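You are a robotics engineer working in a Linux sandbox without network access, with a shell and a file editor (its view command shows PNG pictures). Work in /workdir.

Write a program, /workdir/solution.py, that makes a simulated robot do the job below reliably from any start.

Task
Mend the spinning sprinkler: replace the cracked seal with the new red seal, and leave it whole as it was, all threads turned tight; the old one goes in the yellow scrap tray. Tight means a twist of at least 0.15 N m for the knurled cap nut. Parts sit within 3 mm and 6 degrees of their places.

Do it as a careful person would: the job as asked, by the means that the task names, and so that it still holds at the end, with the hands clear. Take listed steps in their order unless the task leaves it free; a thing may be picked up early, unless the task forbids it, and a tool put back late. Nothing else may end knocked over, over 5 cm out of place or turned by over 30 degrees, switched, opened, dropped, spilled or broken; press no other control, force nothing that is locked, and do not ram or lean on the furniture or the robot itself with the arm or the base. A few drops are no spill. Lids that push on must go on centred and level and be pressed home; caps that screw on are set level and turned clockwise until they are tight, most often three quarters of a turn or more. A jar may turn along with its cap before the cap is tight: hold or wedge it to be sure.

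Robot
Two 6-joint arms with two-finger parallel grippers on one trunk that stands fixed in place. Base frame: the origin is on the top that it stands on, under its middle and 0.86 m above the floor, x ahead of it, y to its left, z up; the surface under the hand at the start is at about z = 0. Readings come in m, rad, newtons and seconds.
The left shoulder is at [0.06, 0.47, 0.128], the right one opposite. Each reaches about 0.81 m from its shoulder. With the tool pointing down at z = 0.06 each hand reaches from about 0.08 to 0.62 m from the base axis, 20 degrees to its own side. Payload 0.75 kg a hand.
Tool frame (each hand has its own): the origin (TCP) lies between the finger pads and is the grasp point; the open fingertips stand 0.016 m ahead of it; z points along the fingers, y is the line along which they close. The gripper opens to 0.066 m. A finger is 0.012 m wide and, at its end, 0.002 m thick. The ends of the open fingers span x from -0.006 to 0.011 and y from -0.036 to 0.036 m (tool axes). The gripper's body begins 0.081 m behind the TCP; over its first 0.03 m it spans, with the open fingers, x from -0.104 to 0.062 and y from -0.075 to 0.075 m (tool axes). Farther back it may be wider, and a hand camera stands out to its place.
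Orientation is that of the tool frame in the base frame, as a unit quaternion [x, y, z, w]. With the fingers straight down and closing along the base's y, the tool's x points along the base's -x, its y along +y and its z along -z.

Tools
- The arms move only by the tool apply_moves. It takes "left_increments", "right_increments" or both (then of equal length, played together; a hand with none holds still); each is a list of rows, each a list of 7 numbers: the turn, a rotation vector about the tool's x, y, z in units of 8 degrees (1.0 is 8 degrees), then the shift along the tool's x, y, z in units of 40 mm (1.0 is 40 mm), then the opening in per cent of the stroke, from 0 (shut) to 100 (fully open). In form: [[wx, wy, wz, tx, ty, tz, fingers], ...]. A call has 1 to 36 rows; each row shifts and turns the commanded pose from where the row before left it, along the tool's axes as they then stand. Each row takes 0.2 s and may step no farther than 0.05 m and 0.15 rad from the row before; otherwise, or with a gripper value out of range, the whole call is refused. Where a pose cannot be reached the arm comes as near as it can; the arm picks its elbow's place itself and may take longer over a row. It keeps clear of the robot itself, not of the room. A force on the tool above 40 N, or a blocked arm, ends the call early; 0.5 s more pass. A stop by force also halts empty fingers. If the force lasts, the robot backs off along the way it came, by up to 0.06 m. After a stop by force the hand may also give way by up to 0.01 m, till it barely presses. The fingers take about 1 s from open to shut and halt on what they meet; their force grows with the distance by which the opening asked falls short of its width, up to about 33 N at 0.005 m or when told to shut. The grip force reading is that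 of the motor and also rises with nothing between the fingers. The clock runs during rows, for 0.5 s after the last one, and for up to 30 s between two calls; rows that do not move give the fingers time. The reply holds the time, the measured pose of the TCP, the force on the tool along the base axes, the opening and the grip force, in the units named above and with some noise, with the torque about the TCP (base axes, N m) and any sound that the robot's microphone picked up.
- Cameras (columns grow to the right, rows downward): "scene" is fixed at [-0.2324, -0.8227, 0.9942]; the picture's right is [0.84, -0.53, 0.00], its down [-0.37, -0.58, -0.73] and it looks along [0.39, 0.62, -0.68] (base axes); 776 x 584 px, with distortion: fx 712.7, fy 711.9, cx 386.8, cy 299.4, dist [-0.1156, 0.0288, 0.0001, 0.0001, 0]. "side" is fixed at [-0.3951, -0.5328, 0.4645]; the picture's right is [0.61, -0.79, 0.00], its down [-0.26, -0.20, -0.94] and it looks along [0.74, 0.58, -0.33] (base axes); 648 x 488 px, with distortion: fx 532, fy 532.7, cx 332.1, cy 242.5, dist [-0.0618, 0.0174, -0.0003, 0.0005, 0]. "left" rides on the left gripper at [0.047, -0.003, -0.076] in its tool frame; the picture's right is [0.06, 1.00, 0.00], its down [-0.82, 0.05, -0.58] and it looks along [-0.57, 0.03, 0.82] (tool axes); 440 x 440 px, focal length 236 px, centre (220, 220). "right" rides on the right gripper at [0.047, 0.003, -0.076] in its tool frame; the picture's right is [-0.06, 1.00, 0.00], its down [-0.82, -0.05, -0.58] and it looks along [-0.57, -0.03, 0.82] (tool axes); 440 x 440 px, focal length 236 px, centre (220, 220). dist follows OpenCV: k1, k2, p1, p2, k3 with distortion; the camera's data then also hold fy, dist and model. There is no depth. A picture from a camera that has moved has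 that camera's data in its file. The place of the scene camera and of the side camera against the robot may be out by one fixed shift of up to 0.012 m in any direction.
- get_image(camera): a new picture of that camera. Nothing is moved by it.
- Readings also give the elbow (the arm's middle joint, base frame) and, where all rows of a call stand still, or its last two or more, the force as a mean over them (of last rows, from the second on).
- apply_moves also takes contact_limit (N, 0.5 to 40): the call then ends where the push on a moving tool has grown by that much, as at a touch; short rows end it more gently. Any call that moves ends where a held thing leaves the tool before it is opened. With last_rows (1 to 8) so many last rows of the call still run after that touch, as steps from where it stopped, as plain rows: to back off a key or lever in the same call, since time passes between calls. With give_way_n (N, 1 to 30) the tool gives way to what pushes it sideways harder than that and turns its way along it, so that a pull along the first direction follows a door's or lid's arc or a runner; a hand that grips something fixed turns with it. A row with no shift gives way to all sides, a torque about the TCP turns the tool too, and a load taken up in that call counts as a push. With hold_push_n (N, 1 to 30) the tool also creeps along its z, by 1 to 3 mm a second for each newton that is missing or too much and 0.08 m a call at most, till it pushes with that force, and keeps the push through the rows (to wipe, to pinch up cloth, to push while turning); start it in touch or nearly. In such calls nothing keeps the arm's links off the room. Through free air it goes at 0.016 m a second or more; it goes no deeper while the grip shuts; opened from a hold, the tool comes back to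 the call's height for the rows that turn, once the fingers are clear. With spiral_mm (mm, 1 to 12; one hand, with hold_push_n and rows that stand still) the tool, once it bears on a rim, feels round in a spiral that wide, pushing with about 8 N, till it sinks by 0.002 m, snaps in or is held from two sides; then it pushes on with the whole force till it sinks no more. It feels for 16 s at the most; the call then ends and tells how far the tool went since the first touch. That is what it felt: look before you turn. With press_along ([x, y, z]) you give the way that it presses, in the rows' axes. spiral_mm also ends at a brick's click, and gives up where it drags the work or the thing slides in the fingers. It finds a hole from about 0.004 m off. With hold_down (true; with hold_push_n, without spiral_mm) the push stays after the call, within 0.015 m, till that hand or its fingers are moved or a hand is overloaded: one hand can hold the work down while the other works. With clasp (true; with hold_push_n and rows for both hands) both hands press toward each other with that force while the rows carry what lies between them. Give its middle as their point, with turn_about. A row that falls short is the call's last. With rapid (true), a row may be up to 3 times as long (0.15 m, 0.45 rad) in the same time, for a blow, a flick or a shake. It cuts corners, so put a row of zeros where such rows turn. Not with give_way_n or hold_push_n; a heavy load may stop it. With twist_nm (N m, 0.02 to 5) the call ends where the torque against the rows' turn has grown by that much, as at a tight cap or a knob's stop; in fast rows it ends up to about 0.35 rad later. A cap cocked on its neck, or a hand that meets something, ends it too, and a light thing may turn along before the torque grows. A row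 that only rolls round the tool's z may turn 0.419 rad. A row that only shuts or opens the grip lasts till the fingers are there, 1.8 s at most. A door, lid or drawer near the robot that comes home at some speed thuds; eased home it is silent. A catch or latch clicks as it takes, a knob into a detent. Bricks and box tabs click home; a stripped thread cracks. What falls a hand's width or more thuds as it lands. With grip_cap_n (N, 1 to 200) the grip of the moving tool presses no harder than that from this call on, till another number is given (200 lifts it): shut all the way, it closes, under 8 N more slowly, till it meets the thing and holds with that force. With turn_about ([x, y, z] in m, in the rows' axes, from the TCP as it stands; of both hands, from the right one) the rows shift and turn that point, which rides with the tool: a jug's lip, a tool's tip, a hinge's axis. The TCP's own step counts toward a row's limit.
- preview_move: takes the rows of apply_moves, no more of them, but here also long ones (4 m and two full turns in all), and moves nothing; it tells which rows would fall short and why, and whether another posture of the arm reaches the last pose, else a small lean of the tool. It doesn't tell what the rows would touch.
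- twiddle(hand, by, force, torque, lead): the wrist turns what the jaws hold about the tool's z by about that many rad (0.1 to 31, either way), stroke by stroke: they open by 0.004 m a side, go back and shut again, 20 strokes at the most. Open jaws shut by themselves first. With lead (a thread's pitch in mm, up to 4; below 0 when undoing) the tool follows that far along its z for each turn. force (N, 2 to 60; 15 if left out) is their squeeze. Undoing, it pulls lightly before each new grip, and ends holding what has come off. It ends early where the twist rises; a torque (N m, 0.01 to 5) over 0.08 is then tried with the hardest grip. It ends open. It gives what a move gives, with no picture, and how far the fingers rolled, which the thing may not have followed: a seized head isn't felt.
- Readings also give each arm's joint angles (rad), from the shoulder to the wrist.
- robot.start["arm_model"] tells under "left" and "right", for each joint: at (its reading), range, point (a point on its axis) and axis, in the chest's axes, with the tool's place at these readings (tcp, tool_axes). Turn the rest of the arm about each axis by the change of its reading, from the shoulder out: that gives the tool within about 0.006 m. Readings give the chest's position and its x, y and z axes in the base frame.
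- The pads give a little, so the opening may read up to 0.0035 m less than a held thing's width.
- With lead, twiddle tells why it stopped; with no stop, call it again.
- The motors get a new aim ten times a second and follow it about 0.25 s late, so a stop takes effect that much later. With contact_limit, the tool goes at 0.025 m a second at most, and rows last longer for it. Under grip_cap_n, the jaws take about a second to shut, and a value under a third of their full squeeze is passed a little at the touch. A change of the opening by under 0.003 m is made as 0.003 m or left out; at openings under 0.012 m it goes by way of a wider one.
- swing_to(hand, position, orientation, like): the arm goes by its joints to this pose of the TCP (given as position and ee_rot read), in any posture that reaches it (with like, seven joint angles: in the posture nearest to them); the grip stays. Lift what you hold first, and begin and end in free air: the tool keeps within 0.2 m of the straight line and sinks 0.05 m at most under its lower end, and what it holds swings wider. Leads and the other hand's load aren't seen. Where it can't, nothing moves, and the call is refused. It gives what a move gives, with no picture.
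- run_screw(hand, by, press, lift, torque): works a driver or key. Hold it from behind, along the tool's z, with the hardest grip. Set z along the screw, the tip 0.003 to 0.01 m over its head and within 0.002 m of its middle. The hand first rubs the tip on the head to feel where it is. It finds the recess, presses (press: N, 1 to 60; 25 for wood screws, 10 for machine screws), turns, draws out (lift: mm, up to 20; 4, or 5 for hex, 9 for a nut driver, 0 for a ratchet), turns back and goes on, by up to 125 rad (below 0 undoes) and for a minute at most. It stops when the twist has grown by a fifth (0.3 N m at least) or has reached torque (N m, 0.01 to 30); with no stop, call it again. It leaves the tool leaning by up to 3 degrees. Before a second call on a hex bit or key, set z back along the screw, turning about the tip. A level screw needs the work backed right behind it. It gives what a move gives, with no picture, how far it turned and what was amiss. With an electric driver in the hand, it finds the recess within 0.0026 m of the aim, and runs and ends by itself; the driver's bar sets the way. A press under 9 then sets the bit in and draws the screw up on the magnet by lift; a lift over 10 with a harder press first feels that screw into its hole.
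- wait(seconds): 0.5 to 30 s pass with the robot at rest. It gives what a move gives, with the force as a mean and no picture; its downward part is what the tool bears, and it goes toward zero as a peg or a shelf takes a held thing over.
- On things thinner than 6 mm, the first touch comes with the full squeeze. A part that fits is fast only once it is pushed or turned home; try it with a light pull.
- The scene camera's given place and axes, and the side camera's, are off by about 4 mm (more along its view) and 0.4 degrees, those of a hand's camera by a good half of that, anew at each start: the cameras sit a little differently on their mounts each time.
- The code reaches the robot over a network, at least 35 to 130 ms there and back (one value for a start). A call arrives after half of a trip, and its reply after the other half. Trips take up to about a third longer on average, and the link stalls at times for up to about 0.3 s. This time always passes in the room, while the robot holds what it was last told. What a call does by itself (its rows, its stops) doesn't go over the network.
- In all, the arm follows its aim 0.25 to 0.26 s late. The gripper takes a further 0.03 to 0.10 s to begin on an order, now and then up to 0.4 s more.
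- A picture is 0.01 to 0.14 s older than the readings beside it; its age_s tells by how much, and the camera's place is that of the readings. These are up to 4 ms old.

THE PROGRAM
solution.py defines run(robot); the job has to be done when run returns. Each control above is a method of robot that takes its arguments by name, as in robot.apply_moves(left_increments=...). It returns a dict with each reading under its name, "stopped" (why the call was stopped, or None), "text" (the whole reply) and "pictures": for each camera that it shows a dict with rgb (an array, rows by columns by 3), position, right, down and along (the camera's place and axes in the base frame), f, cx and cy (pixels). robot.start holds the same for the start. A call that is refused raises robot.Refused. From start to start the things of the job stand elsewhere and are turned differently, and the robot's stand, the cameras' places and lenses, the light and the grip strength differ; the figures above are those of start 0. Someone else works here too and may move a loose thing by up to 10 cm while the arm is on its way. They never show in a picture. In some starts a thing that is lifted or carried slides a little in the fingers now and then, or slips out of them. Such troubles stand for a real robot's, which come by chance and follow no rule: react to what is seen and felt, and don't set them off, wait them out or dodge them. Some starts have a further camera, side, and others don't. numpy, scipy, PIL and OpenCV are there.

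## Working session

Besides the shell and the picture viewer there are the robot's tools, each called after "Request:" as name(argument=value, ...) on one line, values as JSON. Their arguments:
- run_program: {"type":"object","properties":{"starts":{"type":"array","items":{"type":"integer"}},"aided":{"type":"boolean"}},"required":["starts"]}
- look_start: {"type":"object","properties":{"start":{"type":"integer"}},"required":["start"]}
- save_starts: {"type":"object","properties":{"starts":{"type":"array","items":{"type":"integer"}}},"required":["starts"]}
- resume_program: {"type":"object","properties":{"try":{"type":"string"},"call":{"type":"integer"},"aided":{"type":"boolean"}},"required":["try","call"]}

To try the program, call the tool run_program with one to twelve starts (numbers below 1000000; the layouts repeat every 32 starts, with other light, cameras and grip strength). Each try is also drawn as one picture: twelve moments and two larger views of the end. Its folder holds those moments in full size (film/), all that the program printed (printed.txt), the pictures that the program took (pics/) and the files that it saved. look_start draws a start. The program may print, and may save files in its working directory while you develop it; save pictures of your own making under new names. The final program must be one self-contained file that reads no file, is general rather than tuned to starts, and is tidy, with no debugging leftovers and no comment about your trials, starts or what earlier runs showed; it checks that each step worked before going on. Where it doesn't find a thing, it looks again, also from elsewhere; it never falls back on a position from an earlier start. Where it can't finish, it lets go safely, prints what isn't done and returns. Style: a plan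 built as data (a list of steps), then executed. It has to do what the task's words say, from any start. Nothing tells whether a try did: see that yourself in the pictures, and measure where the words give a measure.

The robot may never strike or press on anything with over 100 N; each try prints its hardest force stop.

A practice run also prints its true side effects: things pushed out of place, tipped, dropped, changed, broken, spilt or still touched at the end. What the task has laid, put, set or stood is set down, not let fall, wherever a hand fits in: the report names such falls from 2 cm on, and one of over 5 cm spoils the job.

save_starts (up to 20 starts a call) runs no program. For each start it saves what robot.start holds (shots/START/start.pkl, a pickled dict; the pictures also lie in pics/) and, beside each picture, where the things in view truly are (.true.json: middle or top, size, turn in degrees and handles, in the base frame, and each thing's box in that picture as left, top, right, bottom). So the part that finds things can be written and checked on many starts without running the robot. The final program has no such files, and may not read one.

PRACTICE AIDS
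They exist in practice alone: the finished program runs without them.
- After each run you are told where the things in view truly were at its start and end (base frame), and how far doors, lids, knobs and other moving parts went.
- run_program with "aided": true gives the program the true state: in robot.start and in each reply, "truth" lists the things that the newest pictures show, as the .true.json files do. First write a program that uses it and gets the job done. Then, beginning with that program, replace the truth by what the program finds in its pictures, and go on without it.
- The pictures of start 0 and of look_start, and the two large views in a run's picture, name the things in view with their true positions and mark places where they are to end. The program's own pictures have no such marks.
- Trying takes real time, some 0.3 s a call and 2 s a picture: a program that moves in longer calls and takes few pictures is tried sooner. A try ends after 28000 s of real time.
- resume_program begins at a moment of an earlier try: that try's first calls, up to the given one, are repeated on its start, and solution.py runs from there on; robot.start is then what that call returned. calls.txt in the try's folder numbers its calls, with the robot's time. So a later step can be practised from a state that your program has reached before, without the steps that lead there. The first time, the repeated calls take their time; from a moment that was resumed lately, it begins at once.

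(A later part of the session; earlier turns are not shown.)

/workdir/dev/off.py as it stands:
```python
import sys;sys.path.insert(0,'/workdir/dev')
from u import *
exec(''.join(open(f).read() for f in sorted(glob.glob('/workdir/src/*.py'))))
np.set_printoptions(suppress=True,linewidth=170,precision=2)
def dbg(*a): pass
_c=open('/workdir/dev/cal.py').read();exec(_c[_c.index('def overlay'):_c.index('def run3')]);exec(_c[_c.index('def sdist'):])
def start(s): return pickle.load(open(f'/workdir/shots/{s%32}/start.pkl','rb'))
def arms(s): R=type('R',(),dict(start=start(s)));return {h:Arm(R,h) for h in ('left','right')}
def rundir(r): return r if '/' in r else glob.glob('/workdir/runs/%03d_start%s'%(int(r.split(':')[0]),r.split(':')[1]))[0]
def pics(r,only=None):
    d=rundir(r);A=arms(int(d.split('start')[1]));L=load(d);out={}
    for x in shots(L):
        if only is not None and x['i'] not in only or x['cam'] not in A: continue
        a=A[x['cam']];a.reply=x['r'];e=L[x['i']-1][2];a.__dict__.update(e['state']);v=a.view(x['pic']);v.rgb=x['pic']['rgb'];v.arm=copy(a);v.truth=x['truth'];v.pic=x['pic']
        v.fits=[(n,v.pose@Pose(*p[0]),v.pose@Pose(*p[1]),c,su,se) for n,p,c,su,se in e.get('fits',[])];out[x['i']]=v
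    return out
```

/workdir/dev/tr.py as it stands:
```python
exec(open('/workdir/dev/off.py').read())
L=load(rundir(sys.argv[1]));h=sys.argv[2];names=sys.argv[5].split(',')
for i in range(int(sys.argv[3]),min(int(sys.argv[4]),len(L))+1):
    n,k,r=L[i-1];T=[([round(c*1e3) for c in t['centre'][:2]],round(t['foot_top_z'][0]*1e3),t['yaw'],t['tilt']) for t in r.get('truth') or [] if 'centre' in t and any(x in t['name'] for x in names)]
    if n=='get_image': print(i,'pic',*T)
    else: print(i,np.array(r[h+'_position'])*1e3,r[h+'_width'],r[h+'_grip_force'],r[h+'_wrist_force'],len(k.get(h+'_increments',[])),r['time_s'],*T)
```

```bash
cd /workdir && sed -n '/===== put the cracked/,$p' runs/016_start10/dbg.txt | grep -v -E 'TEXT|free' | cut -c1-140 | head -64; echo; sed -n '/===== screw the cap/,$p' runs/016_start8/dbg.txt | cut -c1-150 | head -16; grep parking runs/016_start8/dbg.txt
```

```text
[137] ===== put the cracked seal in the scrap tray 208.3
[141] sight right [148.32 -85.95   2.43] [-0.12 -0.01] [0.82 0.91]
[144] sight right [150.25 -85.57   1.18] [0.03 0.01] [0.8  0.88]
[150] grip cracked seal 0.0264 33.4
[152] TRUE crasea 154 -95 161 -81 0 |
[152] held cracked seal [ 1.65  0.13 18.67] [-0. -0.] [0.92 0.69]
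[155] TRUE crasea 201 -294 217 -95 0 |
[155] find scrap tray [0.8  0.44] [ 218.   -280.      1.18] [0. 0.]
[157] TRUE crasea 219 -287 60 -97 0 |
[157] held cracked seal [ 1.62  0.05 18.72] [-0. -0.] [1.   0.69]
[157] find scrap tray [0.64 0.5  0.46 0.38] [ 220.   -266.      1.18] [0. 0.]
[160]    creep [-0.34 -1.15 -2.35] 30.7 [1.  2.9 3.5] [-0.27  0.14  0.01]
[161]    creep [ 0.26  0.65 -1.21] 29.0 [-3.1 -5.2  2.1] [-0.15  0.2  -0.03]
[162]    creep [-0.64 -0.35 -1.66] 25.7 [0.6 2.6 4.1] [-0.2   0.2  -0.02]
[163]    creep [ 0.96  1.55 -0.81] 23.7 [-2.3 -2.   5.3] [-0.25  0.22 -0.02]
[164]    creep [1.06 1.55 1.83] 23.5 [-4.6 -4.7 11.6] [-0.04  0.16  0.04]
[165]    creep [1.36 2.15 4.28] 23.1 [-4.4 -6.1 30.7] [-0.44  0.5  -0.01]
[166] >> put the cracked seal in the scrap tray: the right arm was stopped: stopped in row 3 (right hand): the force on the tool passed its 
[166] ===== put the cracked seal in the scrap tray 252.1
[170] TRUE crasea 199 -296 215 -94 1 | scrtra 223 -269 0 -111 0 |
[170] find scrap tray [0.77 0.44] [ 218.   -280.      1.18] [0. 0.]
[173] TRUE crasea 218 -284 62 -97 1 |
[173] held cracked seal [ 1.69  0.08 18.59] [-0. -0.] [0.96 0.69]
[173] find scrap tray [0.65 0.48 0.44 0.38] [ 220.   -266.      1.18] [0. 0.]
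[176]    creep [-0.56 -0.25 -1.34] 31.7 [ 0.8 -0.2  5.3] [-0.25  0.21 -0.01]
[177]    creep [-0.46 -0.15 -2.29] 27.9 [-0.6  0.7  4.6] [-0.2   0.18 -0.06]
[178]    creep [-0.66 -0.25 -1.53] 25.8 [1.9 1.7 5.1] [-0.25  0.2  -0.02]
[179]    creep [-0.26 -0.15 -0.87] 23.6 [ 0.2  2.7 11.6] [-0.17  0.22 -0.04]
[180]    creep [-0.06  0.05  1.68] 23.3 [-2.7 -1.7 24.7] [-0.19  0.29 -0.03]
[181]    creep [0.14 0.45 4.44] 23.2 [-5.3 -6.3 32.5] [-0.29  0.32 -0.02]
[182] >> put the cracked seal in the scrap tray: the right arm was stopped: stopped in row 3 (right hand): the force on the tool passed its 
[182] ===== put the cracked seal in the scrap tray 271.8
[183] parking cracked seal [ 0.34 -0.22  0.  ] [0.1  0.27 0.24 0.01 0.07 0.01 0.22 0.34 0.08]
[188]    creep [-0.72  0.63 -0.53] 28.7 [0.3 1.1 4.3] [-0.21  0.22 -0.04]
[189]    creep [-0.42  0.53 -0.86] 25.5 [1.7 1.2 4.3] [-0.23  0.2  -0.09]
[190]    creep [-0.52  0.43  0.22] 23.7 [0.3 2.4 4.8] [-0.21  0.25 -0.1 ]
[191]    creep [-0.22  0.83  0.29] 20.9 [0.8 0.8 4. ] [-0.22  0.22 -0.07]
[192]    creep [-0.52  0.43  1.26] 19.0 [ 0.6  1.  11.5] [-0.18  0.24 -0.08]
[193]    creep [-0.32  0.53  4.03] 18.9 [-1.2  0.1 16.4] [-0.24  0.26 -0.05]
[194]    creep [-0.12  0.73  6.8 ] 18.8 [-2.1 -2.9 20.3] [-0.24  0.32 -0.03]
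[201] TRUE crasea 341 -225 0 -108 0 | scrtra 223 -268 0 -111 0 |
[201] find scrap tray [0.85] [ 222.   -260.      1.18] [0. 0.]
[202] in tray [(np.float32(0.16150509), array([ 0.2 , -0.21,  0.  ]))]
[205] find cracked seal [0.77 0.23 0.2  0.25 0.21] [ 339.4  -219.65    4.38] [0.04 0.03]
[209] find cracked seal [0.53 0.   0.14 0.1 ] [ 340.4  -219.73    3.52] [ 0.03 -0.07]
[209] >> put the cracked seal in the scrap tray: the cracked seal is no longer where it was
[209] ===== put the cracked seal in the scrap tray 308.9
[217] find scrap tray [0.85] [ 224.   -262.      1.18] [0. 0.]
[218] in tray [(np.float32(0.16878629), array([ 0.26, -0.23,  0.  ]))]
[221] find cracked seal [0.8  0.26 0.2  0.25 0.25] [ 339.69 -219.32    3.73] [0.01 0.02]
[225] find cracked seal [0.51 0.   0.11 0.1 ] [ 340.85 -219.79    2.15] [-0.01 -0.05]
[225] >> put the cracked seal in the scrap tray: the cracked seal is no longer where it was
[225] ===== put the cracked seal in the scrap tray 327.4
[233] find scrap tray [0.85] [ 222.   -260.      1.18] [0. 0.]
[234] in tray [(np.float32(0.22032872), array([ 0.2 , -0.21,  0.  ]))]
[237] find cracked seal [0.3  0.81 0.2  0.15 0.17] [ 339.72 -219.4     3.78] [0.02 0.01]
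[241] find cracked seal [0.53 0.   0.13 0.   0.09] [ 340.9  -219.6     2.27] [ 0.01 -0.07]
[241] >> put the cracked seal in the scrap tray: the cracked seal is no longer where it was
[241] ===== put the cracked seal in the scrap tray 346.1
[249] find scrap tray [0.86] [ 224.   -262.      1.18] [0. 0.]
[250] in tray []
[253] find cracked seal [0.27 0.84 0.1  0.16 0.16] [ 339.66 -219.28    3.81] [0.02 0.  ]
[257] find cracked seal [0.55 0.   0.13 0.09] [ 341.29 -219.69    1.62] [ 0.   -0.08]
[257] >> put the cracked seal in the scrap tray: the cracked seal is no longer where it was

[301] ===== screw the cap nut tight 419.0
[304] find cap nut [0.72 0.38] [ 462.18 -259.24    3.93] [ 0.   -0.01]
[308] find cap nut [0.55 0.51 0.5 ] [ 462.5  -260.01    8.55] [ 0.02 -0.03]
[308] >> screw the cap nut tight: the cap nut is no longer where it was
[308] ===== screw the cap nut tight 432.9
[315] find cap nut [0.84 0.1 ] [ 462.37 -259.31    4.23] [-0. -0.]
[319] find cap nut [0.61 0.42 0.4  0.47] [ 462.09 -257.83    7.28] [-0.01  0.06]
[321] find cap nut [0.44 0.22 0.29] [ 462.98 -256.71    7.5 ] [-0.    0.01]
[321] >> screw the cap nut tight: the cap nut is no longer where it was
[321] ===== screw the cap nut tight 455.7
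[328] find cap nut [0.8  0.29] [ 462.21 -259.21    3.94] [ 0.   -0.02]
[332] find cap nut [0.52 0.43 0.51] [ 461.91 -259.27    6.32] [ 0.07 -0.07]
[332] >> screw the cap nut tight: the cap nut is no longer where it was
[332] ===== screw the cap nut tight 477.3
[339] find cap nut [0.76 0.32] [ 462.24 -258.96    4.41] [0.02 0.01]
[343] find cap nut [0.54 0.51 0.08 0.49] [ 462.47 -260.01    9.03] [0.01 0.01]
[84] parking rotor [ 0.08 -0.23  0.  ] [0.02 0.07 0.02 0.09 0.07 0.02 0.19]
[84] parking cap nut [ 0.33 -0.39  0.  ] [0.04 0.37 0.14 0.13 0.19 0.04 0.5  0.14]
[127] parking rotor [ 0.08 -0.23  0.  ] [0.02 0.07 0.02 0.09 0.07 0.02 0.19 0.24]
```

```bash
cd /workdir && awk -F'[][]' '$2>=68 && $2<=106' runs/016_start8/dbg.txt | grep -v -E 'creep|TEXT' | cut -c1-130; grep -h 'in tray' runs/016_start{2,5,7,8,9,11,12,13,14}/dbg.txt | cut -c1-32 | paste -s; python3 dev/tr.py 16:8 right 77 88 nut; python3 dev/show.py 16:8:304,321+16:10:209 440 220,210,70
```

```text
[69] grip cap nut 0.027 33.1
[70] stroke 8.69581225888864 None [ 0.3  -0.14 -0.07] 0.027
[73] TRUE capnut 334 -43 143 16 0 |
[73] sight right [331.58 -42.19   3.88] [-0.02  0.07] [0.72 0.81]
[73] on spindle cap nut [-0.07  0.06  8.68] [0.83 0.67]
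[76] grip cap nut 0.027 33.0
[77] stroke 10.014040651492383 None [ 0.29 -0.27 -0.03] 0.0267
[84] TRUE capnut 335 -43 161 -27 1 | crasea 333 -43 70 -86 0 |
[84] free [ 1.66  0.04 21.39] [-2.63 -0.13] [0.68 0.74]
[84] held cap nut [ 1.13 -0.02 21.34] [-0. -0.] [0.59 0.75]
[84] parking rotor [ 0.08 -0.23  0.  ] [0.02 0.07 0.02 0.09 0.07 0.02 0.19]
[84] parking cap nut [ 0.33 -0.39  0.  ] [0.04 0.37 0.14 0.13 0.19 0.04 0.5  0.14]
[85] >> unscrew the cap nut and set it aside: the right arm was stopped: stopped in row 4 (right hand): the held thing left the to
[85] ===== unscrew the cap nut and set it aside 137.8
[92] TRUE capnut 462 -259 0 56 89 |
[92] sight right [332.12 -41.52   4.36] [ 0. -0.] [0.78 1.  ]
[92] on spindle cap nut [0. 0. 5.] [0. 0.]
[94] find cap nut [0.41 0.33 0.71 0.21 0.3 ] [ 335.75 -183.55    5.28] [ 0.06 -0.  ]
[96] find cap nut [0.84 0.45 0.29 0.44 0.1 ] [ 459.97 -259.51    7.11] [ 0.07 -0.07]
[98] find cap nut [0.76 0.35] [ 463.86 -257.8     4.48] [-0.01 -0.02]
[98] ===== lift off the rotor and set it aside 156.2
[101] sight right [331.59 -44.15   3.69] [-0.08 -0.55] [0.78 0.84]
[104] sight right [331.03 -43.54   3.93] [-0.1  -0.08] [0.76 0.79]
[168] in tray [(np.float32(0.402	[158] in tray [(np.float32(0.678	[163] in tray [(np.float32(0.705	[176] in tray [(np.float32(0.670	[205] in tray [(np.float32(0.618	[162] in tray [(np.float32(0.526	[175] in tray [(np.float32(0.726	[161] in tray [(np.float32(0.707	[172] in tray [(np.float32(0.712
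77 [331.4 -43.2 170.7] 0.0267 32.8 [-7.0, -9.2, -1.7] 16 128.2 ([334, -43], 144, -27.0, 1)
78 [332.  -42.9 172.9] 0.0267 32.8 [-10.1, -14.4, -7.3] 4 129.5 ([334, -43], 147, -26.0, 1)
79 [332.1 -43.  176.3] 0.0267 33.5 [-9.9, -12.8, -6.4] 2 130.5 ([334, -43], 150, -27.0, 1)
80 [332.6 -43.8 178.2] 0.0267 33.2 [-9.0, -14.3, -7.4] 2 131.4 ([335, -44], 152, -27.0, 1)
81 [332.4 -43.7 181.7] 0.0267 32.4 [-9.0, -13.9, -6.7] 2 132.5 ([335, -44], 155, -27.0, 1)
82 [332.7 -43.6 183.4] 0.0267 32.9 [-9.4, -14.6, -7.8] 2 133.4 ([335, -44], 157, -27.0, 1)
83 [332.7 -43.2 187.2] 0.0267 33.5 [-9.1, -15.4, -6.8] 2 134.4 ([335, -43], 161, -27.0, 1)
84 pic ([335, -43], 161, -27.0, 1)
85 [333.1 -43.2 239.8] 0.0 25.5 [-6.8, -10.4, -7.3] 4 137.8 ([471, -245], -5, 55.0, 90)
86 [333.2 -43.2 240. ] 0.0 24.9 [-6.8, -9.3, -6.0] 2 138.7 ([462, -259], 0, 56.0, 90)
87 [333.2 -43.2 239.5] 0.0 25.1 [5.1, 8.4, 5.6] 2 139.9 ([462, -259], 0, 56.0, 89)
88 [333.1 -43.1 238. ] 0.0381 0.0 [-3.2, -4.4, -3.6] 2 141.4 ([462, -259], 0, 56.0, 89)
```

View /workdir/v.png

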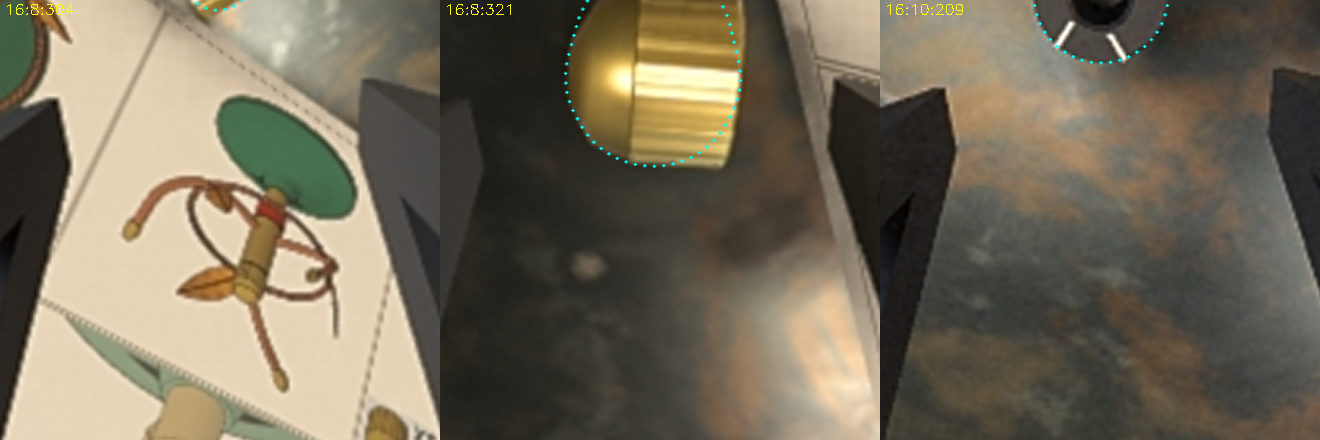

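```bash
cd /workdir && wc -l src/*.py && cat src/a_base.py src/b_vision.py
```

```text
  108 src/a_base.py
  282 src/b_vision.py
   72 src/c_parts.py
  280 src/d_arm.py
  615 src/e_job.py
 1357 total
"""Mend the spinning sprinkler: swap its cracked seal for the red one.

The arms' readings are too rough for the spindle's fit, so every part is
measured with a hand camera, by fitting its outline, just before it is touched
and again while it is held.  PLAN, at the end, lists the steps.
Lengths are in metres and angles in radians unless they are marked otherwise.
"""
from collections import namedtuple
from copy import copy

import cv2
import numpy as np
from scipy.spatial.transform import Rotation

MM = 0.001
DEG = np.pi / 180
UP = np.array([0.0, 0.0, 1.0])


# ------------------------------------------------------------------ geometry

def turn(vector):
    return Rotation.from_rotvec(vector).as_matrix()


def turn_vector(matrix):
    return Rotation.from_matrix(matrix).as_rotvec()


def axes_matrix(*axes):
    u, _, v = np.linalg.svd(np.column_stack(axes))
    return u @ v


def length(v):
    return np.linalg.norm(v, axis=-1)


def unit(v):
    return v / np.maximum(length(v), 1e-12)[..., None]


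def wrap(angle, period=2 * np.pi):
    return (angle + period / 2) % period - period / 2


def bearing(v):
    return np.arctan2(v[1], v[0])


def level(angle):
    """The level unit vectors with these bearings."""
    return np.stack([np.cos(angle), np.sin(angle), np.zeros_like(angle)], -1)


def at_height(point, z):
    return np.array([point[0], point[1], z])


def apart(a, b):
    """Distance as seen from above."""
    return length(np.asarray(a)[..., :2] - np.asarray(b)[..., :2])


def angle_between(a, b):
    return np.arctan2(length(np.cross(a, b)), a @ b)


def swing(a, b):
    """The shortest rotation that takes direction a to direction b."""
    return turn(unit(np.cross(a, b)) * angle_between(a, b))


class Pose:
    """A frame with its origin p and its axes as the columns of R."""

    def __init__(self, p, R=None):
        self.p = np.array(p, float)
        self.R = np.eye(3) if R is None else R

    def __matmul__(self, other):
        return Pose(self.apply(other.p), self.R @ other.R)

    def apply(self, points):
        return points @ self.R.T + self.p

    def inverse(self):
        return Pose(-self.p @ self.R, self.R.T)

    def nudged(self, step):
        """Shifted by step[:3] and turned by step[3:], in its own axes."""
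        return self @ Pose(step[:3], turn(step[3:]))

    def shifted(self, offset):
        return Pose(self.p + offset, self.R)

    def step_to(self, other):
        return np.r_[(other.p - self.p) @ self.R, turn_vector(self.R.T @ other.R)]

    @property
    def axis(self):
        return self.R[:, 2]

    @property
    def tilt(self):
        return angle_between(self.axis, UP)


# -------------------------------------------------------------------- vision

# A tint weighs a pixel's shares of red, green and blue, and its brightness.
GREEN = (-1, 1, 0, 0)
RED = (0.6, -0.9, 0.3, 0)
YELLOW = (0.25, 0.75, -1, 0)
GOLD = (0.5, 0, -0.5, 0.02)
COPPER = (1, -0.5, -0.5, 0.005)
DARK = (0, 0, 0, -0.03)
PLAIN = (0, 0, 0, 0)

Fit = namedtuple("Fit", "pose support seen")


def sample(image, pixels, outside=0):
    """Image values at an (n, m, 2) array of pixel positions."""
    return cv2.remap(image, pixels.astype(np.float32), None, cv2.INTER_LINEAR,
                     borderValue=outside)


def paint(mask, corners, margin=2):
    polygon = [np.rint(corners).astype(np.int32)]
    cv2.fillPoly(mask, polygon, 1)
    cv2.polylines(mask, polygon, True, 1, 2 * margin)


class View:
    """A picture, the poses of its camera and tool, and a mask of what is in the way."""

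    def __init__(self, picture, pose, tool):
        self.picture, self.pose, self.tool = picture, pose, tool
        self.focal = picture["f"]
        self.centre = np.array([picture["cx"], picture["cy"]]) - 0.5
        rgb = cv2.GaussianBlur(np.asarray(picture["rgb"], np.float32), (0, 0), 0.7)
        self.root = np.sqrt(rgb)
        self.shares = np.dstack([rgb / (rgb.sum(2, keepdims=True) + 20), self.root.mean(2)])
        self.hidden = np.ones(rgb.shape[:2], np.uint8)
        self.hidden[3:-3, 3:-3] = 0

    def project(self, points):
        local = (points - self.pose.p) @ self.pose.R
        return local[..., :2] / np.maximum(local[..., 2:], 0.005) * self.focal + self.centre

    def behind(self, pieces, pose):
        """The same view with what these pieces cover masked out."""
        view = copy(self)
        view.hidden = self.hidden.copy()
        for piece in pieces:
            piece.cover(view.hidden, view, pose)
        return view

    def tinted(self, tint):
        return self.shares @ np.float32(tint)

    def edge_strength(self, pixels, normals, tints, width=1.0):
        """How sharply each tint ends along each normal, at (n, m, 2) pixels."""
        inner, outer = pixels - width * normals[:, None], pixels + width * normals[:, None]
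        change = sample(self.shares, inner) - sample(self.shares, outer)
        contrast = length(sample(self.root, inner) - sample(self.root, outer))
        return np.maximum(contrast / 3 + (change * tints[:, None]).sum(2) / 0.06, 0)


class Solid:
    """A convex piece of a thing, given by points on its surface."""

    def __init__(self, tint, points, weight=1.0, opaque=True):
        self.tint, self.points, self.weight, self.opaque = tint, points, weight, opaque

    def corners(self, view, pose):
        pixels = view.project(pose.apply(self.points))
        order = cv2.convexHull(pixels.astype(np.float32), returnPoints=False).ravel()
        order = np.r_[order, order[0]]
        return self.points[order], pixels[order]

    def outline(self, view, pose):
        """Points round the outline, and the direction in which it runs there."""
        points, pixels = self.corners(view, pose)
        way = np.r_[0, np.cumsum(length(np.diff(pixels, axis=0)))]
        stops = np.linspace(0, way[-1], int(np.clip(way[-1] / 3, 20, 80)), endpoint=False)
        before, here, after = (
            np.column_stack([np.interp((stops + shift) % way[-1], way, c) for c in points.T])
            for shift in (-1.5, 0, 1.5))
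        return here, unit(after - before)

    def cover(self, mask, view, pose):
        if self.opaque:
            paint(mask, self.corners(view, pose)[1])


class Hoop:
    """A ring of thin tube round a thing's axis (mm)."""

    def __init__(self, tint, height, radius, tube, weight=1.0):
        self.tint, self.tube, self.weight = tint, tube * MM, weight
        spokes = level(np.linspace(0, 2 * np.pi, 60, endpoint=False))
        self.points = (spokes * radius + UP * height) * MM
        self.along = np.cross(UP, spokes)

    def outline(self, view, pose):
        sight = self.points - pose.inverse().apply(view.pose.p)
        side = unit(np.cross(self.along, sight)) * self.tube
        return (np.vstack([self.points + side, self.points - side]),
                np.vstack([self.along, -self.along]))

    def cover(self, mask, view, pose):
        one, other = np.split(view.project(pose.apply(self.outline(view, pose)[0])), 2)
        paint(mask, np.vstack([one, one[:1], other, other[:1]]))


class Finger:
    """One finger as its hand's camera sees it, in the tool frame."""

    tint, weight = DARK, 1.0
    CORNERS = np.array([[13.76, 16.95, -14.18], [7.38, 1.13, 19.1],
                        [-1.86, 0.17, 16.57], [-20.86, 5.27, -38.05]]) * MM

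    def __init__(self, side, opening):
        self.side = side
        self.points = (self.CORNERS + (0, opening / 2, 0)) * (1, side, 1)

    def outline(self, view, pose):
        stops = np.r_[np.linspace(0.25, 0.92, 16), 1.3, 1.5, 1.7, np.linspace(2.06, 2.99, 20)]
        along = np.diff(self.points, axis=0)[stops.astype(int)]
        return self.points[stops.astype(int)] + along * (stops % 1)[:, None], -self.side * unit(along)

    def cover(self, mask, view, pose):
        pixels = view.project(pose.apply(self.points))
        far, low = view.centre[0] + self.side * mask.shape[1], mask.shape[0]
        paint(mask, np.vstack([pixels, (pixels[3, 0], low), (far, low), (far, pixels[0, 1])]))


def lathe(tint, *profile, **options):
    """A round Solid from (height, radius) pairs in mm."""
    spokes = level(np.linspace(0, 2 * np.pi, 72, endpoint=False))
    return Solid(tint, np.vstack([spokes * r + UP * z for z, r in profile]) * MM, **options)


def raised(piece, height):
    piece = copy(piece)
    piece.points = piece.points + UP * height
    return piece


class Edges:
    """The visible outline of a shape, whose pieces are listed nearest first."""

    def __init__(self, view, shape, pose):
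        mask = view.hidden.copy()
        rows, total = [], 0
        for index, piece in enumerate(shape):
            points, along = piece.outline(view, pose)
            free = sample(mask, view.project(pose.apply(points))[None], 1)[0] == 0
            extras = np.tile([*piece.tint, piece.weight, index], (len(points), 1))
            rows.append(np.hstack([points, along, extras])[free])
            total += len(points)
            piece.cover(mask, view, pose)
        rows = np.vstack(rows)
        self.view, self.seen = view, len(rows) / total
        self.points, self.tints = rows[:, :3], rows[:, 6:10]
        self.weights, self.piece = rows[:, 10], rows[:, 11]
        self.pixels = view.project(pose.apply(self.points))
        ahead = view.project(pose.apply(self.points + rows[:, 3:6] * 1e-4))
        self.normals = unit(ahead - self.pixels)[:, ::-1] * (1, -1)
        self.motion = np.stack([view.project(pose.nudged(step).apply(self.points)) - self.pixels
                                for step in np.eye(6) * 1e-5], 1) / 1e-5

    def votes(self, steps, width):
        """How well the picture agrees with the outline after each small step."""
        pixels = self.pixels[:, None] + steps @ self.motion
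        strength = self.view.edge_strength(pixels, self.normals, self.tints, width)
        return (strength / (strength + 1.5)).mean(0)

    def offsets(self, reach):
        """How far out each point's edge is seen (pixels), and how clearly (0 to 1)."""
        way = np.arange(-reach - 0.5, reach + 0.6, 0.5)
        pixels = self.pixels[:, None] + way[:, None] * self.normals[:, None]
        strength = self.view.edge_strength(pixels, self.normals, self.tints)
        before, here, after = strength[:, :-2], strength[:, 1:-1], strength[:, 2:]
        clear = here ** 2 / (here ** 2 + 1) * (here >= before) * (here >= after)
        best = (clear * np.exp(-0.5 * (way[1:-1] / reach) ** 2)).argmax(1)
        a, b, c, clear = (x[np.arange(len(best)), best] for x in (before, here, after, clear))
        fine = np.clip(0.25 * (a - c) / np.minimum(a - 2 * b + c, -1e-6), -0.25, 0.25)
        return way[best + 1] + fine, clear


def leeway(shift, tilt=0.0, along=(0, 0, 0)):
    """Covariance of a pose from its likely errors in mm and degrees."""
    sizes = np.r_[np.ones(3) * shift * MM, np.ones(2) * tilt * DEG, 0]
    along = np.r_[along, 0, 0, 0] * MM
    return np.diag(np.maximum(sizes, 1e-6) ** 2) + np.outer(along, along)


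def seek(view, shape, pose, cov):
    """The pose within the leeway whose outline the picture supports best."""
    random = np.random.default_rng(0)
    steps = np.zeros((1, 6))
    edges = Edges(view, shape, pose)
    if len(edges.points) < 8:
        return pose
    for count, scale, width in ((2000, 1.0, 2.5), (800, 0.25, 1.5), (400, 0.08, 1.0)):
        noise = random.standard_normal((count, 6)) @ np.linalg.cholesky(cov).T
        steps = np.vstack([steps, steps[np.arange(count) % len(steps)] + scale * noise])
        unlikely = (steps @ np.linalg.inv(cov) * steps).sum(1)
        steps = steps[np.argsort(0.003 * unlikely - edges.votes(steps, width))[:12]]
    return pose.nudged(steps[0])


def fit(view, shape, expected, cov, start=None):
    """Lay a shape's outline on the picture's edges, within the leeway cov."""
    pose, prior = start or expected, np.linalg.inv(cov)
    for reach in (5, 3, 2, 2):
        edges = Edges(view, shape, pose)
        if len(edges.points) < 8:
            return Fit(expected, 0.0, 0.0)
        offsets, clear = edges.offsets(reach)
        slope = (edges.motion * edges.normals[:, None]).sum(2)
        step, pull = np.zeros(6), prior @ pose.step_to(expected)
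        for scale in np.array([0.8, 0.5, 0.3, 0.25, 0.25]) * reach:
            weights = edges.weights * clear / (1 + ((offsets - slope @ step) / scale) ** 2) ** 2
            step = np.linalg.solve(prior + slope.T @ (slope * weights[:, None]),
                                   pull + slope.T @ (weights * offsets))
        pose = pose.nudged(step)
    agrees = (np.abs(offsets - slope @ step) < 0.9) & (clear > 0.25)
    return Fit(pose, agrees.mean(), edges.seen)


def match(view, shape, expected, cov):
    return fit(view, shape, expected, cov, seek(view, shape, expected, cov))


def floor_grid(centre, span, cell):
    """Points on a level square round a centre."""
    way = np.arange(-span, span + cell / 2, cell)
    x, y = np.meshgrid(way, way, indexing="ij")
    return centre + np.dstack([x, y, 0 * x])


# A patch is how a thing looks from far above: a disc or ring (mm) of some tint.
Patch = namedtuple("Patch", "tint faint full height inner outer")


def spot(view, patch, centre, span, count=3):
    """The likeliest places of a patch round a centre, as (score, place) pairs."""
    height, inner, outer = np.array(patch[3:]) * MM
    cell = np.clip((outer - inner) / 8, 1.5 * MM, 4 * MM)
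    fringe = np.clip((outer - inner) / 2, 5 * MM, 15 * MM)
    grid = floor_grid(centre + UP * height, span + outer, cell)
    pixels = view.project(grid)
    free = 1 - sample(view.hidden, pixels, 1).astype(np.float32)
    tinted = sample(view.tinted(patch.tint), pixels)
    if inner:
        tinted = cv2.morphologyEx(tinted, cv2.MORPH_TOPHAT, np.ones((7, 7), np.uint8))
    tinted = np.clip((tinted - patch.faint) / (patch.full - patch.faint), 0, 1) * free
    radius = length(floor_grid(np.zeros(3), np.ceil((outer + fringe) / cell) * cell, cell))
    body = (radius >= inner) & (radius <= outer)
    around = (radius >= inner - fringe) & (radius <= outer + fringe) & ~body

    def mean_over(area):
        kernel = np.float32(area / area.sum())
        seen = cv2.filter2D(free, -1, kernel, borderType=cv2.BORDER_CONSTANT)
        return cv2.filter2D(tinted, -1, kernel, borderType=cv2.BORDER_CONSTANT) / (0.3 + 0.7 * seen)

    score = (mean_over(body) - mean_over(around)) * (apart(grid, centre) <= span)
    found = []
    for _ in range(count):
        best = np.unravel_index(score.argmax(), score.shape)
        if score[best] > 0.15:
            found.append((score[best], grid[best] - UP * height))
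        score[apart(grid, grid[best]) < outer] = 0
    return found


def bare_table(view, grid):
    """Which points of a grid the view shows free of anything big and pale."""
    pixels = view.project(grid)
    pale = np.uint8(view.root.min(2) > np.sqrt(135))
    pale = cv2.morphologyEx(pale | view.hidden, cv2.MORPH_CLOSE, np.ones((9, 9), np.uint8))
    _, regions, sizes, _ = cv2.connectedComponentsWithStats(1 - pale)
    bare = np.uint8((sizes[regions, cv2.CC_STAT_AREA] > 12000) & (regions > 0))
    return (sample(bare, pixels) > 0) & (apart(grid, view.pose.p) < 0.6)
```

```bash
cd /workdir && cat src/c_parts.py src/d_arm.py
```

```text
# --------------------------------------------------------- the things' shapes

class Thing:
    """Something to be found.  A part's frame is at the middle of its underside.

    room: the radius that it takes up on the table.
    seat: the height of its underside when it is on the sprinkler.
    hold: how far above its underside the tool grips it.
    """

    def __init__(self, name, patch, room, shape=(), seat=0.0, hold=0.0):
        self.name, self.patch, self.room = name, patch, room
        self.shape, self.seat, self.hold = shape, seat, hold


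SEAL_PROFILE = (0, 13.8), (0.3, 14.1), (13.7, 14.1), (14, 13.8)
RED_WALL = lathe(RED, *SEAL_PROFILE)
BLACK_WALL = lathe(DARK, *SEAL_PROFILE)
CAP = lathe(YELLOW, (0, 13.35), (15.3, 13.35), (19.7, 12), (21.8, 10.75), (23.6, 8.8),
            (24.9, 6.2), (25.8, 3.2))
HUB = lathe(YELLOW, (0.25, 12.2), (0.9, 12.85), (50.1, 12.85), (50.75, 12.2))
HUB_BORE = lathe(DARK, (50.75, 5.95))
RING = Hoop(COPPER, 18.4, 65.2, 2.78)
FOOT = lathe(GREEN, (0, 71.7), (8.8, 71.7))
COLLAR = lathe(GOLD, (70, 11.2))
SHAFT = lathe(PLAIN, (83.5, 5.75), (134.9, 5.75), weight=0.5)
BARE_SHAFT = lathe(PLAIN, (70, 5.75), (134.9, 5.75), weight=0.5)
THREAD = lathe(YELLOW, (137, 4.8), (143.65, 4.8), (145.5, 3.97))

NEW_SEAL = Thing("red seal", Patch(RED, 0.06, 0.10, 12, 0, 15), 0.06,
                 [RED_WALL], seat=0.070, hold=0.021)
OLD_SEAL = Thing("cracked seal", Patch(DARK, -0.33, -0.26, 10, 0, 15), 0.02,
                 [BLACK_WALL], seat=0.070, hold=0.019)
ROTOR = Thing("rotor", Patch(COPPER, 0.04, 0.12, 18, 62, 68), 0.12,
              [HUB_BORE, HUB, RING], seat=0.084, hold=0.039)
NUT = Thing("cap nut", Patch(YELLOW, 0.09, 0.14, 12, 0, 14), 0.02,
            [CAP], seat=0.136, hold=0.022)
TRAY = Thing("scrap tray", Patch(YELLOW, 0.10, 0.17, 20, 0, 60), 0.08)
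SPRINKLER = Thing("sprinkler", Patch(GREEN, 0.05, 0.10, 5, 0, 72), 0.12, [FOOT])

SEATED_RING = raised(RING, ROTOR.seat)
SEATED_HUB = raised(HUB, ROTOR.seat)
SEATED_OLD = raised(BLACK_WALL, OLD_SEAL.seat)
SEATED_NEW = raised(RED_WALL, NEW_SEAL.seat)

# What shows of the sprinkler, by the topmost part that is on it.
ASSEMBLY = {
    None: [THREAD, BARE_SHAFT, COLLAR, FOOT],
    OLD_SEAL: [THREAD, SHAFT, SEATED_OLD, FOOT],
    NEW_SEAL: [THREAD, SHAFT, SEATED_NEW, FOOT],
    ROTOR: [THREAD, SEATED_HUB, SEATED_RING, FOOT],
    NUT: [SEATED_RING, FOOT],
}

SPINDLE_TOP = 0.146
PITCH = 1.5 * MM / (2 * np.pi)
THREAD_LENGTH = 9 * MM


def rotor_bearing(view, pose):
    """Which way one of the rotor's three copper arms points."""
    angles = np.arange(720) * DEG / 2
    radius, height = np.linspace((22, 10.9), (58, 16.5), 16).T[..., None, None]
    middle, across = radius * level(angles) + height * UP, level(angles + np.pi / 2)
    pose, image = Pose(pose.p, swing(UP, pose.axis)), view.tinted(COPPER)
    lines = [view.project(pose.apply((middle + k * across) * MM)) for k in (-5, -2.2, 2.2, 5)]
    a, b, c, d = (sample(image, line) for line in lines)
    free = sum(sample(view.hidden, line, 1) for line in lines) == 0
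    score = (np.clip(np.minimum(b - a, c - d), 0, 0.15) * free).reshape(-1, 240).sum(0)
    return angles[sum(np.roll(score, k) * (7 - abs(k)) for k in range(-6, 7)).argmax()]


# ---------------------------------------------------------------------- arms

class Setback(Exception):
    """A step did not work out this time."""


class Chain:
    """Kinematics of one arm's six joints."""

    JOINTS = [0, 1, 3, 4, 5, 6]

    def __init__(self, model, chest):
        self.tool = Pose(np.add(model["tcp"], chest), axes_matrix(*model["tool_axes"]))
        self.points = np.array(model["point"])[self.JOINTS] + chest
        axes = unit(np.array(model["axis"])[self.JOINTS])
        self.signs = np.sign([axes[0] @ UP, 1, 1, 1, 1, axes[5] @ self.tool.axis])
        self.axes = axes * self.signs[:, None]
        self.zero = self.angles(model["at"])

    def angles(self, readings):
        """Readings as angles, with waist and roll counted the same way on both arms."""
        return np.array(readings)[self.JOINTS] * self.signs

    def forward(self, joints):
        """The tool's pose and the Jacobian."""
        link, axes, points = Pose(np.zeros(3)), [], []
        turns = turn(self.axes * (joints - self.zero)[:, None])
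        for axis, point, rotation in zip(self.axes, self.points, turns):
            axes.append(link.R @ axis)
            points.append(link.apply(point))
            link = link @ Pose(point - rotation @ point, rotation)
        tool = link @ self.tool
        return tool, np.hstack([np.cross(axes, tool.p - np.array(points)), axes]).T

    def solve(self, goal, joints):
        joints = np.array(joints, float)
        for _ in range(40):
            tool, jacobian = self.forward(joints)
            miss = np.r_[goal.p - tool.p, turn_vector(goal.R @ tool.R.T)]
            if np.abs(miss).max() < 1e-5:
                break
            step = np.linalg.solve(jacobian.T @ jacobian + 1e-5 * np.eye(6), jacobian.T @ miss)
            joints += step * min(1, 0.4 / np.abs(step).max())
            joints[2] = max(joints[2], 0.3)
        return joints


class Arm:
    """One arm with its gripper and camera.

    Poses are the readings corrected for the sag that the camera has measured.
    Each joint sticks until its command leads it by some slack, so moves are
    planned in joint space with that lead added.
    """

    NOT_WORTH_REVERSING = np.array([0.5, 5.0, 2.0, 1.0, 1.0, 5.0]) * 1e-3
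    WRIST = 0.2
    STRETCH = 0.599
    EASY_STRETCH = 0.572
    STROKE = 0.066
    ROLL = 2.8

    def __init__(self, robot, hand):
        self.robot, self.hand, self.reply = robot, hand, robot.start
        self.chain = Chain(robot.start["arm_model"][hand], robot.start["chest position"])
        self.shoulder = self.chain.points[1]
        self.side = side = np.sign(self.shoulder[1])
        self.mount = Pose((0.047, -0.0028 * side, -0.0755), axes_matrix(
            (0.0599 * side, 0.9982, 0), (-0.8165, 0.049 * side, -0.5752),
            (-0.5742, 0.0345 * side, 0.818)))
        self.mount_error = np.zeros(3)
        self.album = []
        self.sag = np.eye(3)
        self.floor = 0.0
        self.lead = np.zeros(6)
        self.opening = self.STROKE

    def read(self, name):
        return np.array(self.reply[f"{self.hand}_{name}"], float)

    def azimuth(self, point):
        return bearing(point - self.shoulder)

    def sag_at(self, point):
        waist = turn(UP * self.azimuth(point))
        return waist @ self.sag @ waist.T

    def corrected(self, pose):
        return Pose(pose.p, self.sag_at(pose.p) @ pose.R)

    @property
    def tool(self):
        turned = Rotation.from_quat(self.read("ee_rot")).as_matrix()
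        return self.corrected(Pose(self.read("position"), turned))

    @property
    def heading(self):
        return bearing(self.tool.R[:, 1]) - np.pi / 2

    @property
    def width(self):
        return float(self.read("width"))

    @property
    def joints(self):
        """The joint angles, sharpened with the finer reading of the tool's place."""
        joints = self.chain.angles(self.read("joint angles"))
        tool, jacobian = self.chain.forward(joints)
        shift = jacobian[:3]
        return joints + shift.T @ np.linalg.solve(shift @ shift.T + 1e-3 * np.eye(3),
                                                  self.read("position") - tool.p)

    # Seeing

    def look(self):
        picture = self.robot.get_image(camera=self.hand)["pictures"][self.hand]
        if self.width > self.STROKE - MM and len(self.album) < 6:
            self.album.append(picture["rgb"])
            self.find_mount(picture)
        return self.view(picture)

    def view(self, picture):
        camera = Pose(picture["position"],
                      axes_matrix(picture["right"], picture["down"], picture["along"]))
        tool = self.corrected(camera @ self.mount.inverse())
        view = View(picture, tool @ self.mount.shifted(self.mount_error), tool)
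        for side in (1, -1):
            Finger(side, self.width).cover(view.hidden, view, tool)
        return view

    def find_mount(self, picture):
        """Measure how the camera sits from where the open fingers appear."""
        tool = Pose(np.zeros(3))
        view = View({**picture, "rgb": np.mean(self.album, 0)}, self.mount, tool)
        fingers = [Finger(side, self.width) for side in (1, -1)]
        self.mount_error = -match(view, fingers, tool, leeway(2.5)).pose.p

    def straighten(self, view, upright):
        """Learn the sag from an upright thing's apparent pose; returns its true place."""
        fix, pivot = swing(upright.axis, UP), view.tool.p
        waist = turn(UP * self.azimuth(pivot))
        self.sag = waist.T @ fix @ waist @ self.sag
        change = Pose(pivot - fix @ pivot, fix)
        view.pose, view.tool = change @ view.pose, change @ view.tool
        return change.apply(upright.p)

    # Reaching

    def stretch(self, pose):
        return length(pose.p - self.WRIST * pose.axis - self.shoulder)

    def within_reach(self, pose):
        """The pose, drawn level toward the shoulder as far as the arm needs."""
        wrist = pose.p - self.WRIST * pose.axis - self.shoulder
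        excess = length(wrist[:2]) - np.sqrt(self.STRETCH ** 2 - wrist[2] ** 2)
        return pose.shifted(-level(bearing(wrist)) * max(excess, 0))

    def solve(self, goal):
        """Joint angles for a pose, with the wrist's roll inside its range."""
        goal = Pose(goal.p, self.sag_at(goal.p).T @ goal.R)
        joints = self.joints
        joints[5] += turn_vector(self.tool.R.T @ goal.R)[2]
        joints = self.chain.solve(goal, joints)
        joints[5] = np.clip(wrap(joints[5]), -3, 3)
        return joints

    # Moving

    def softness(self, joints):
        """Each joint's slack and droop; the shoulder's grow with its load."""
        tool = self.chain.forward(joints)[0]
        lever = apart(tool.p - self.WRIST * tool.axis, self.shoulder)
        return np.array([[2.3, 4 + 33 * lever, 6.3, 1.7, 3.5, 2.5], [0, 48 * lever, 6.5, 0, 0, 0]]) * 1e-3

    def play(self, steps, **options):
        rows = [[*map(float, np.r_[step[3:] / (8 * DEG), step[:3] / 0.04]),
                 100 * self.opening / self.STROKE] for step in steps]
        for first in range(0, len(rows), 36):
            self.reply = self.robot.apply_moves(
                **{f"{self.hand}_increments": rows[first:first + 36]}, **options)
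            if self.reply["stopped"]:
                self.lead = self.softness(self.joints).min(0)
                break
        return self.reply["stopped"]

    def follow(self, path, touching=False):
        """Play a joint path.  In touch, lead beyond the slack is a push and is remembered."""
        lead, last = self.lead, path[0]
        commands = [last + lead - self.softness(last)[1]]
        for joints in path[1:]:
            slack, droop = self.softness(joints)
            moving = np.abs(joints - last) > 3e-4
            wanted = np.where(moving, np.sign(joints - last) * slack, np.clip(lead, -slack, slack))
            if len(commands) == 1 and (wanted * lead < -2e-5).any():
                commands += [commands[0] + (wanted - lead) * part for part in (0.5, 1)]
            lead, last = wanted, np.where(moving, joints, last)
            commands.append(joints + lead - droop)
        poses = [self.chain.forward(command)[0] for command in commands]
        if self.play([a.step_to(b) for a, b in zip(poses, poses[1:] + poses[-1:])]):
            raise Setback(f"the {self.hand} arm was stopped: {self.reply['stopped']}")
        short = np.abs(path[-1] - path[0])[:3].max() < 0.08
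        self.lead = lead + (path[-1] - self.joints) * (short or touching)
        if not touching:
            self.lead = np.clip(self.lead, -slack, slack)

    def move(self, goal, pace=0.025, touching=False):
        """Go to a pose along a straight line."""
        start, end = self.joints, self.solve(goal)
        a, b = self.chain.forward(start)[0], self.chain.forward(end)[0]
        swivel = abs((end - start)[5] - (end - start)[0])
        count = int(max(length(b.p - a.p) / pace, (swivel + angle_between(a.axis, b.axis)) / 0.12)) + 1
        path = [start]
        for part in np.arange(1, count + 1) / count:
            joints = start + part * (end - start)
            between = Pose(a.p + part * (b.p - a.p), self.chain.forward(joints)[0].R)
            path.append(self.chain.solve(between, joints))
        self.follow(path, touching)

    def nudge(self, goal, touching=False):
        """A short, exact move that spares joints which would have to reverse for little."""
        start = self.joints
        change = self.solve(goal) - start
        cost = self.chain.forward(start)[1] / np.array([0.2, 0.2, 1.5, 5, 5, 20])[:, None]
        free, step = np.ones(6, bool), change
        for _ in range(3):
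            free &= (step * self.lead >= 0) | (np.abs(step) > self.NOT_WORTH_REVERSING)
            step = np.linalg.lstsq(cost * free, cost @ change, rcond=1e-6)[0]
        count = int(np.abs(step).max() / 0.015) + 1
        self.follow([start + step * i / count for i in range(count + 1)], touching)

    def settle(self, goal, within=0.5 * MM, height=1.5 * MM):
        """Nudge until the readings agree with a pose."""
        for _ in range(6):
            tool = self.tool
            if (apart(tool.p, goal.p) < within and abs(tool.p[2] - goal.p[2]) < height
                    and angle_between(tool.axis, goal.axis) < 0.6 * DEG):
                break
            self.nudge(goal)

    def creep(self, goal, step, lag=3.5 * MM):
        """Go straight up or down to a pose; gives up (False) once the hand lags behind."""
        start = self.tool.p[2]
        count = int(abs(goal.p[2] - start) / step) + 1
        for height in np.linspace(start, goal.p[2], count + 1)[1:]:
            self.nudge(Pose(at_height(goal.p, height), goal.R), touching=True)
            dbg('   creep', (self.tool.p - at_height(goal.p, height)) / MM, round(self.tool.p[2] / MM, 1), self.read('wrist_force'), self.read('moment'))
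            if (height - self.tool.p[2]) * np.sign(goal.p[2] - start) > lag:
                return False
        return True

    def ease(self):
        """Stop pushing."""
        self.follow([self.joints] * 2)

    def travel(self, goal, clear):
        """Go to a pose by rising to a clear height, crossing and sinking."""
        tool, goal = self.tool, self.within_reach(goal)
        if apart(tool.p, goal.p) > 0.02:
            for stop in (tool, goal):
                if stop.p[2] < clear - 5 * MM:
                    self.move(self.within_reach(Pose(at_height(stop.p, clear), stop.R)))
        self.move(goal)

    def roll(self, to, advance=0.0, pace=0.35, **options):
        """Turn the wrist alone to an angle; returns the angle turned and any stop."""
        start = self.joints[5]
        count = int(abs(to - start) / pace) + 1
        stop = self.play([np.array([0, 0, advance, 0, 0, to - start]) / count] * count, **options)
        return self.joints[5] - start, stop

    def grip(self, opening):
        self.opening = opening
        self.play([np.zeros(6)] * 2)


def pointing_down(point, heading, lean=0.0):
    """A tool pose whose camera faces the heading, with the fingers leaning that way."""
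    return Pose(point, turn(UP * heading) @ turn((0, np.pi - lean, 0)))
```

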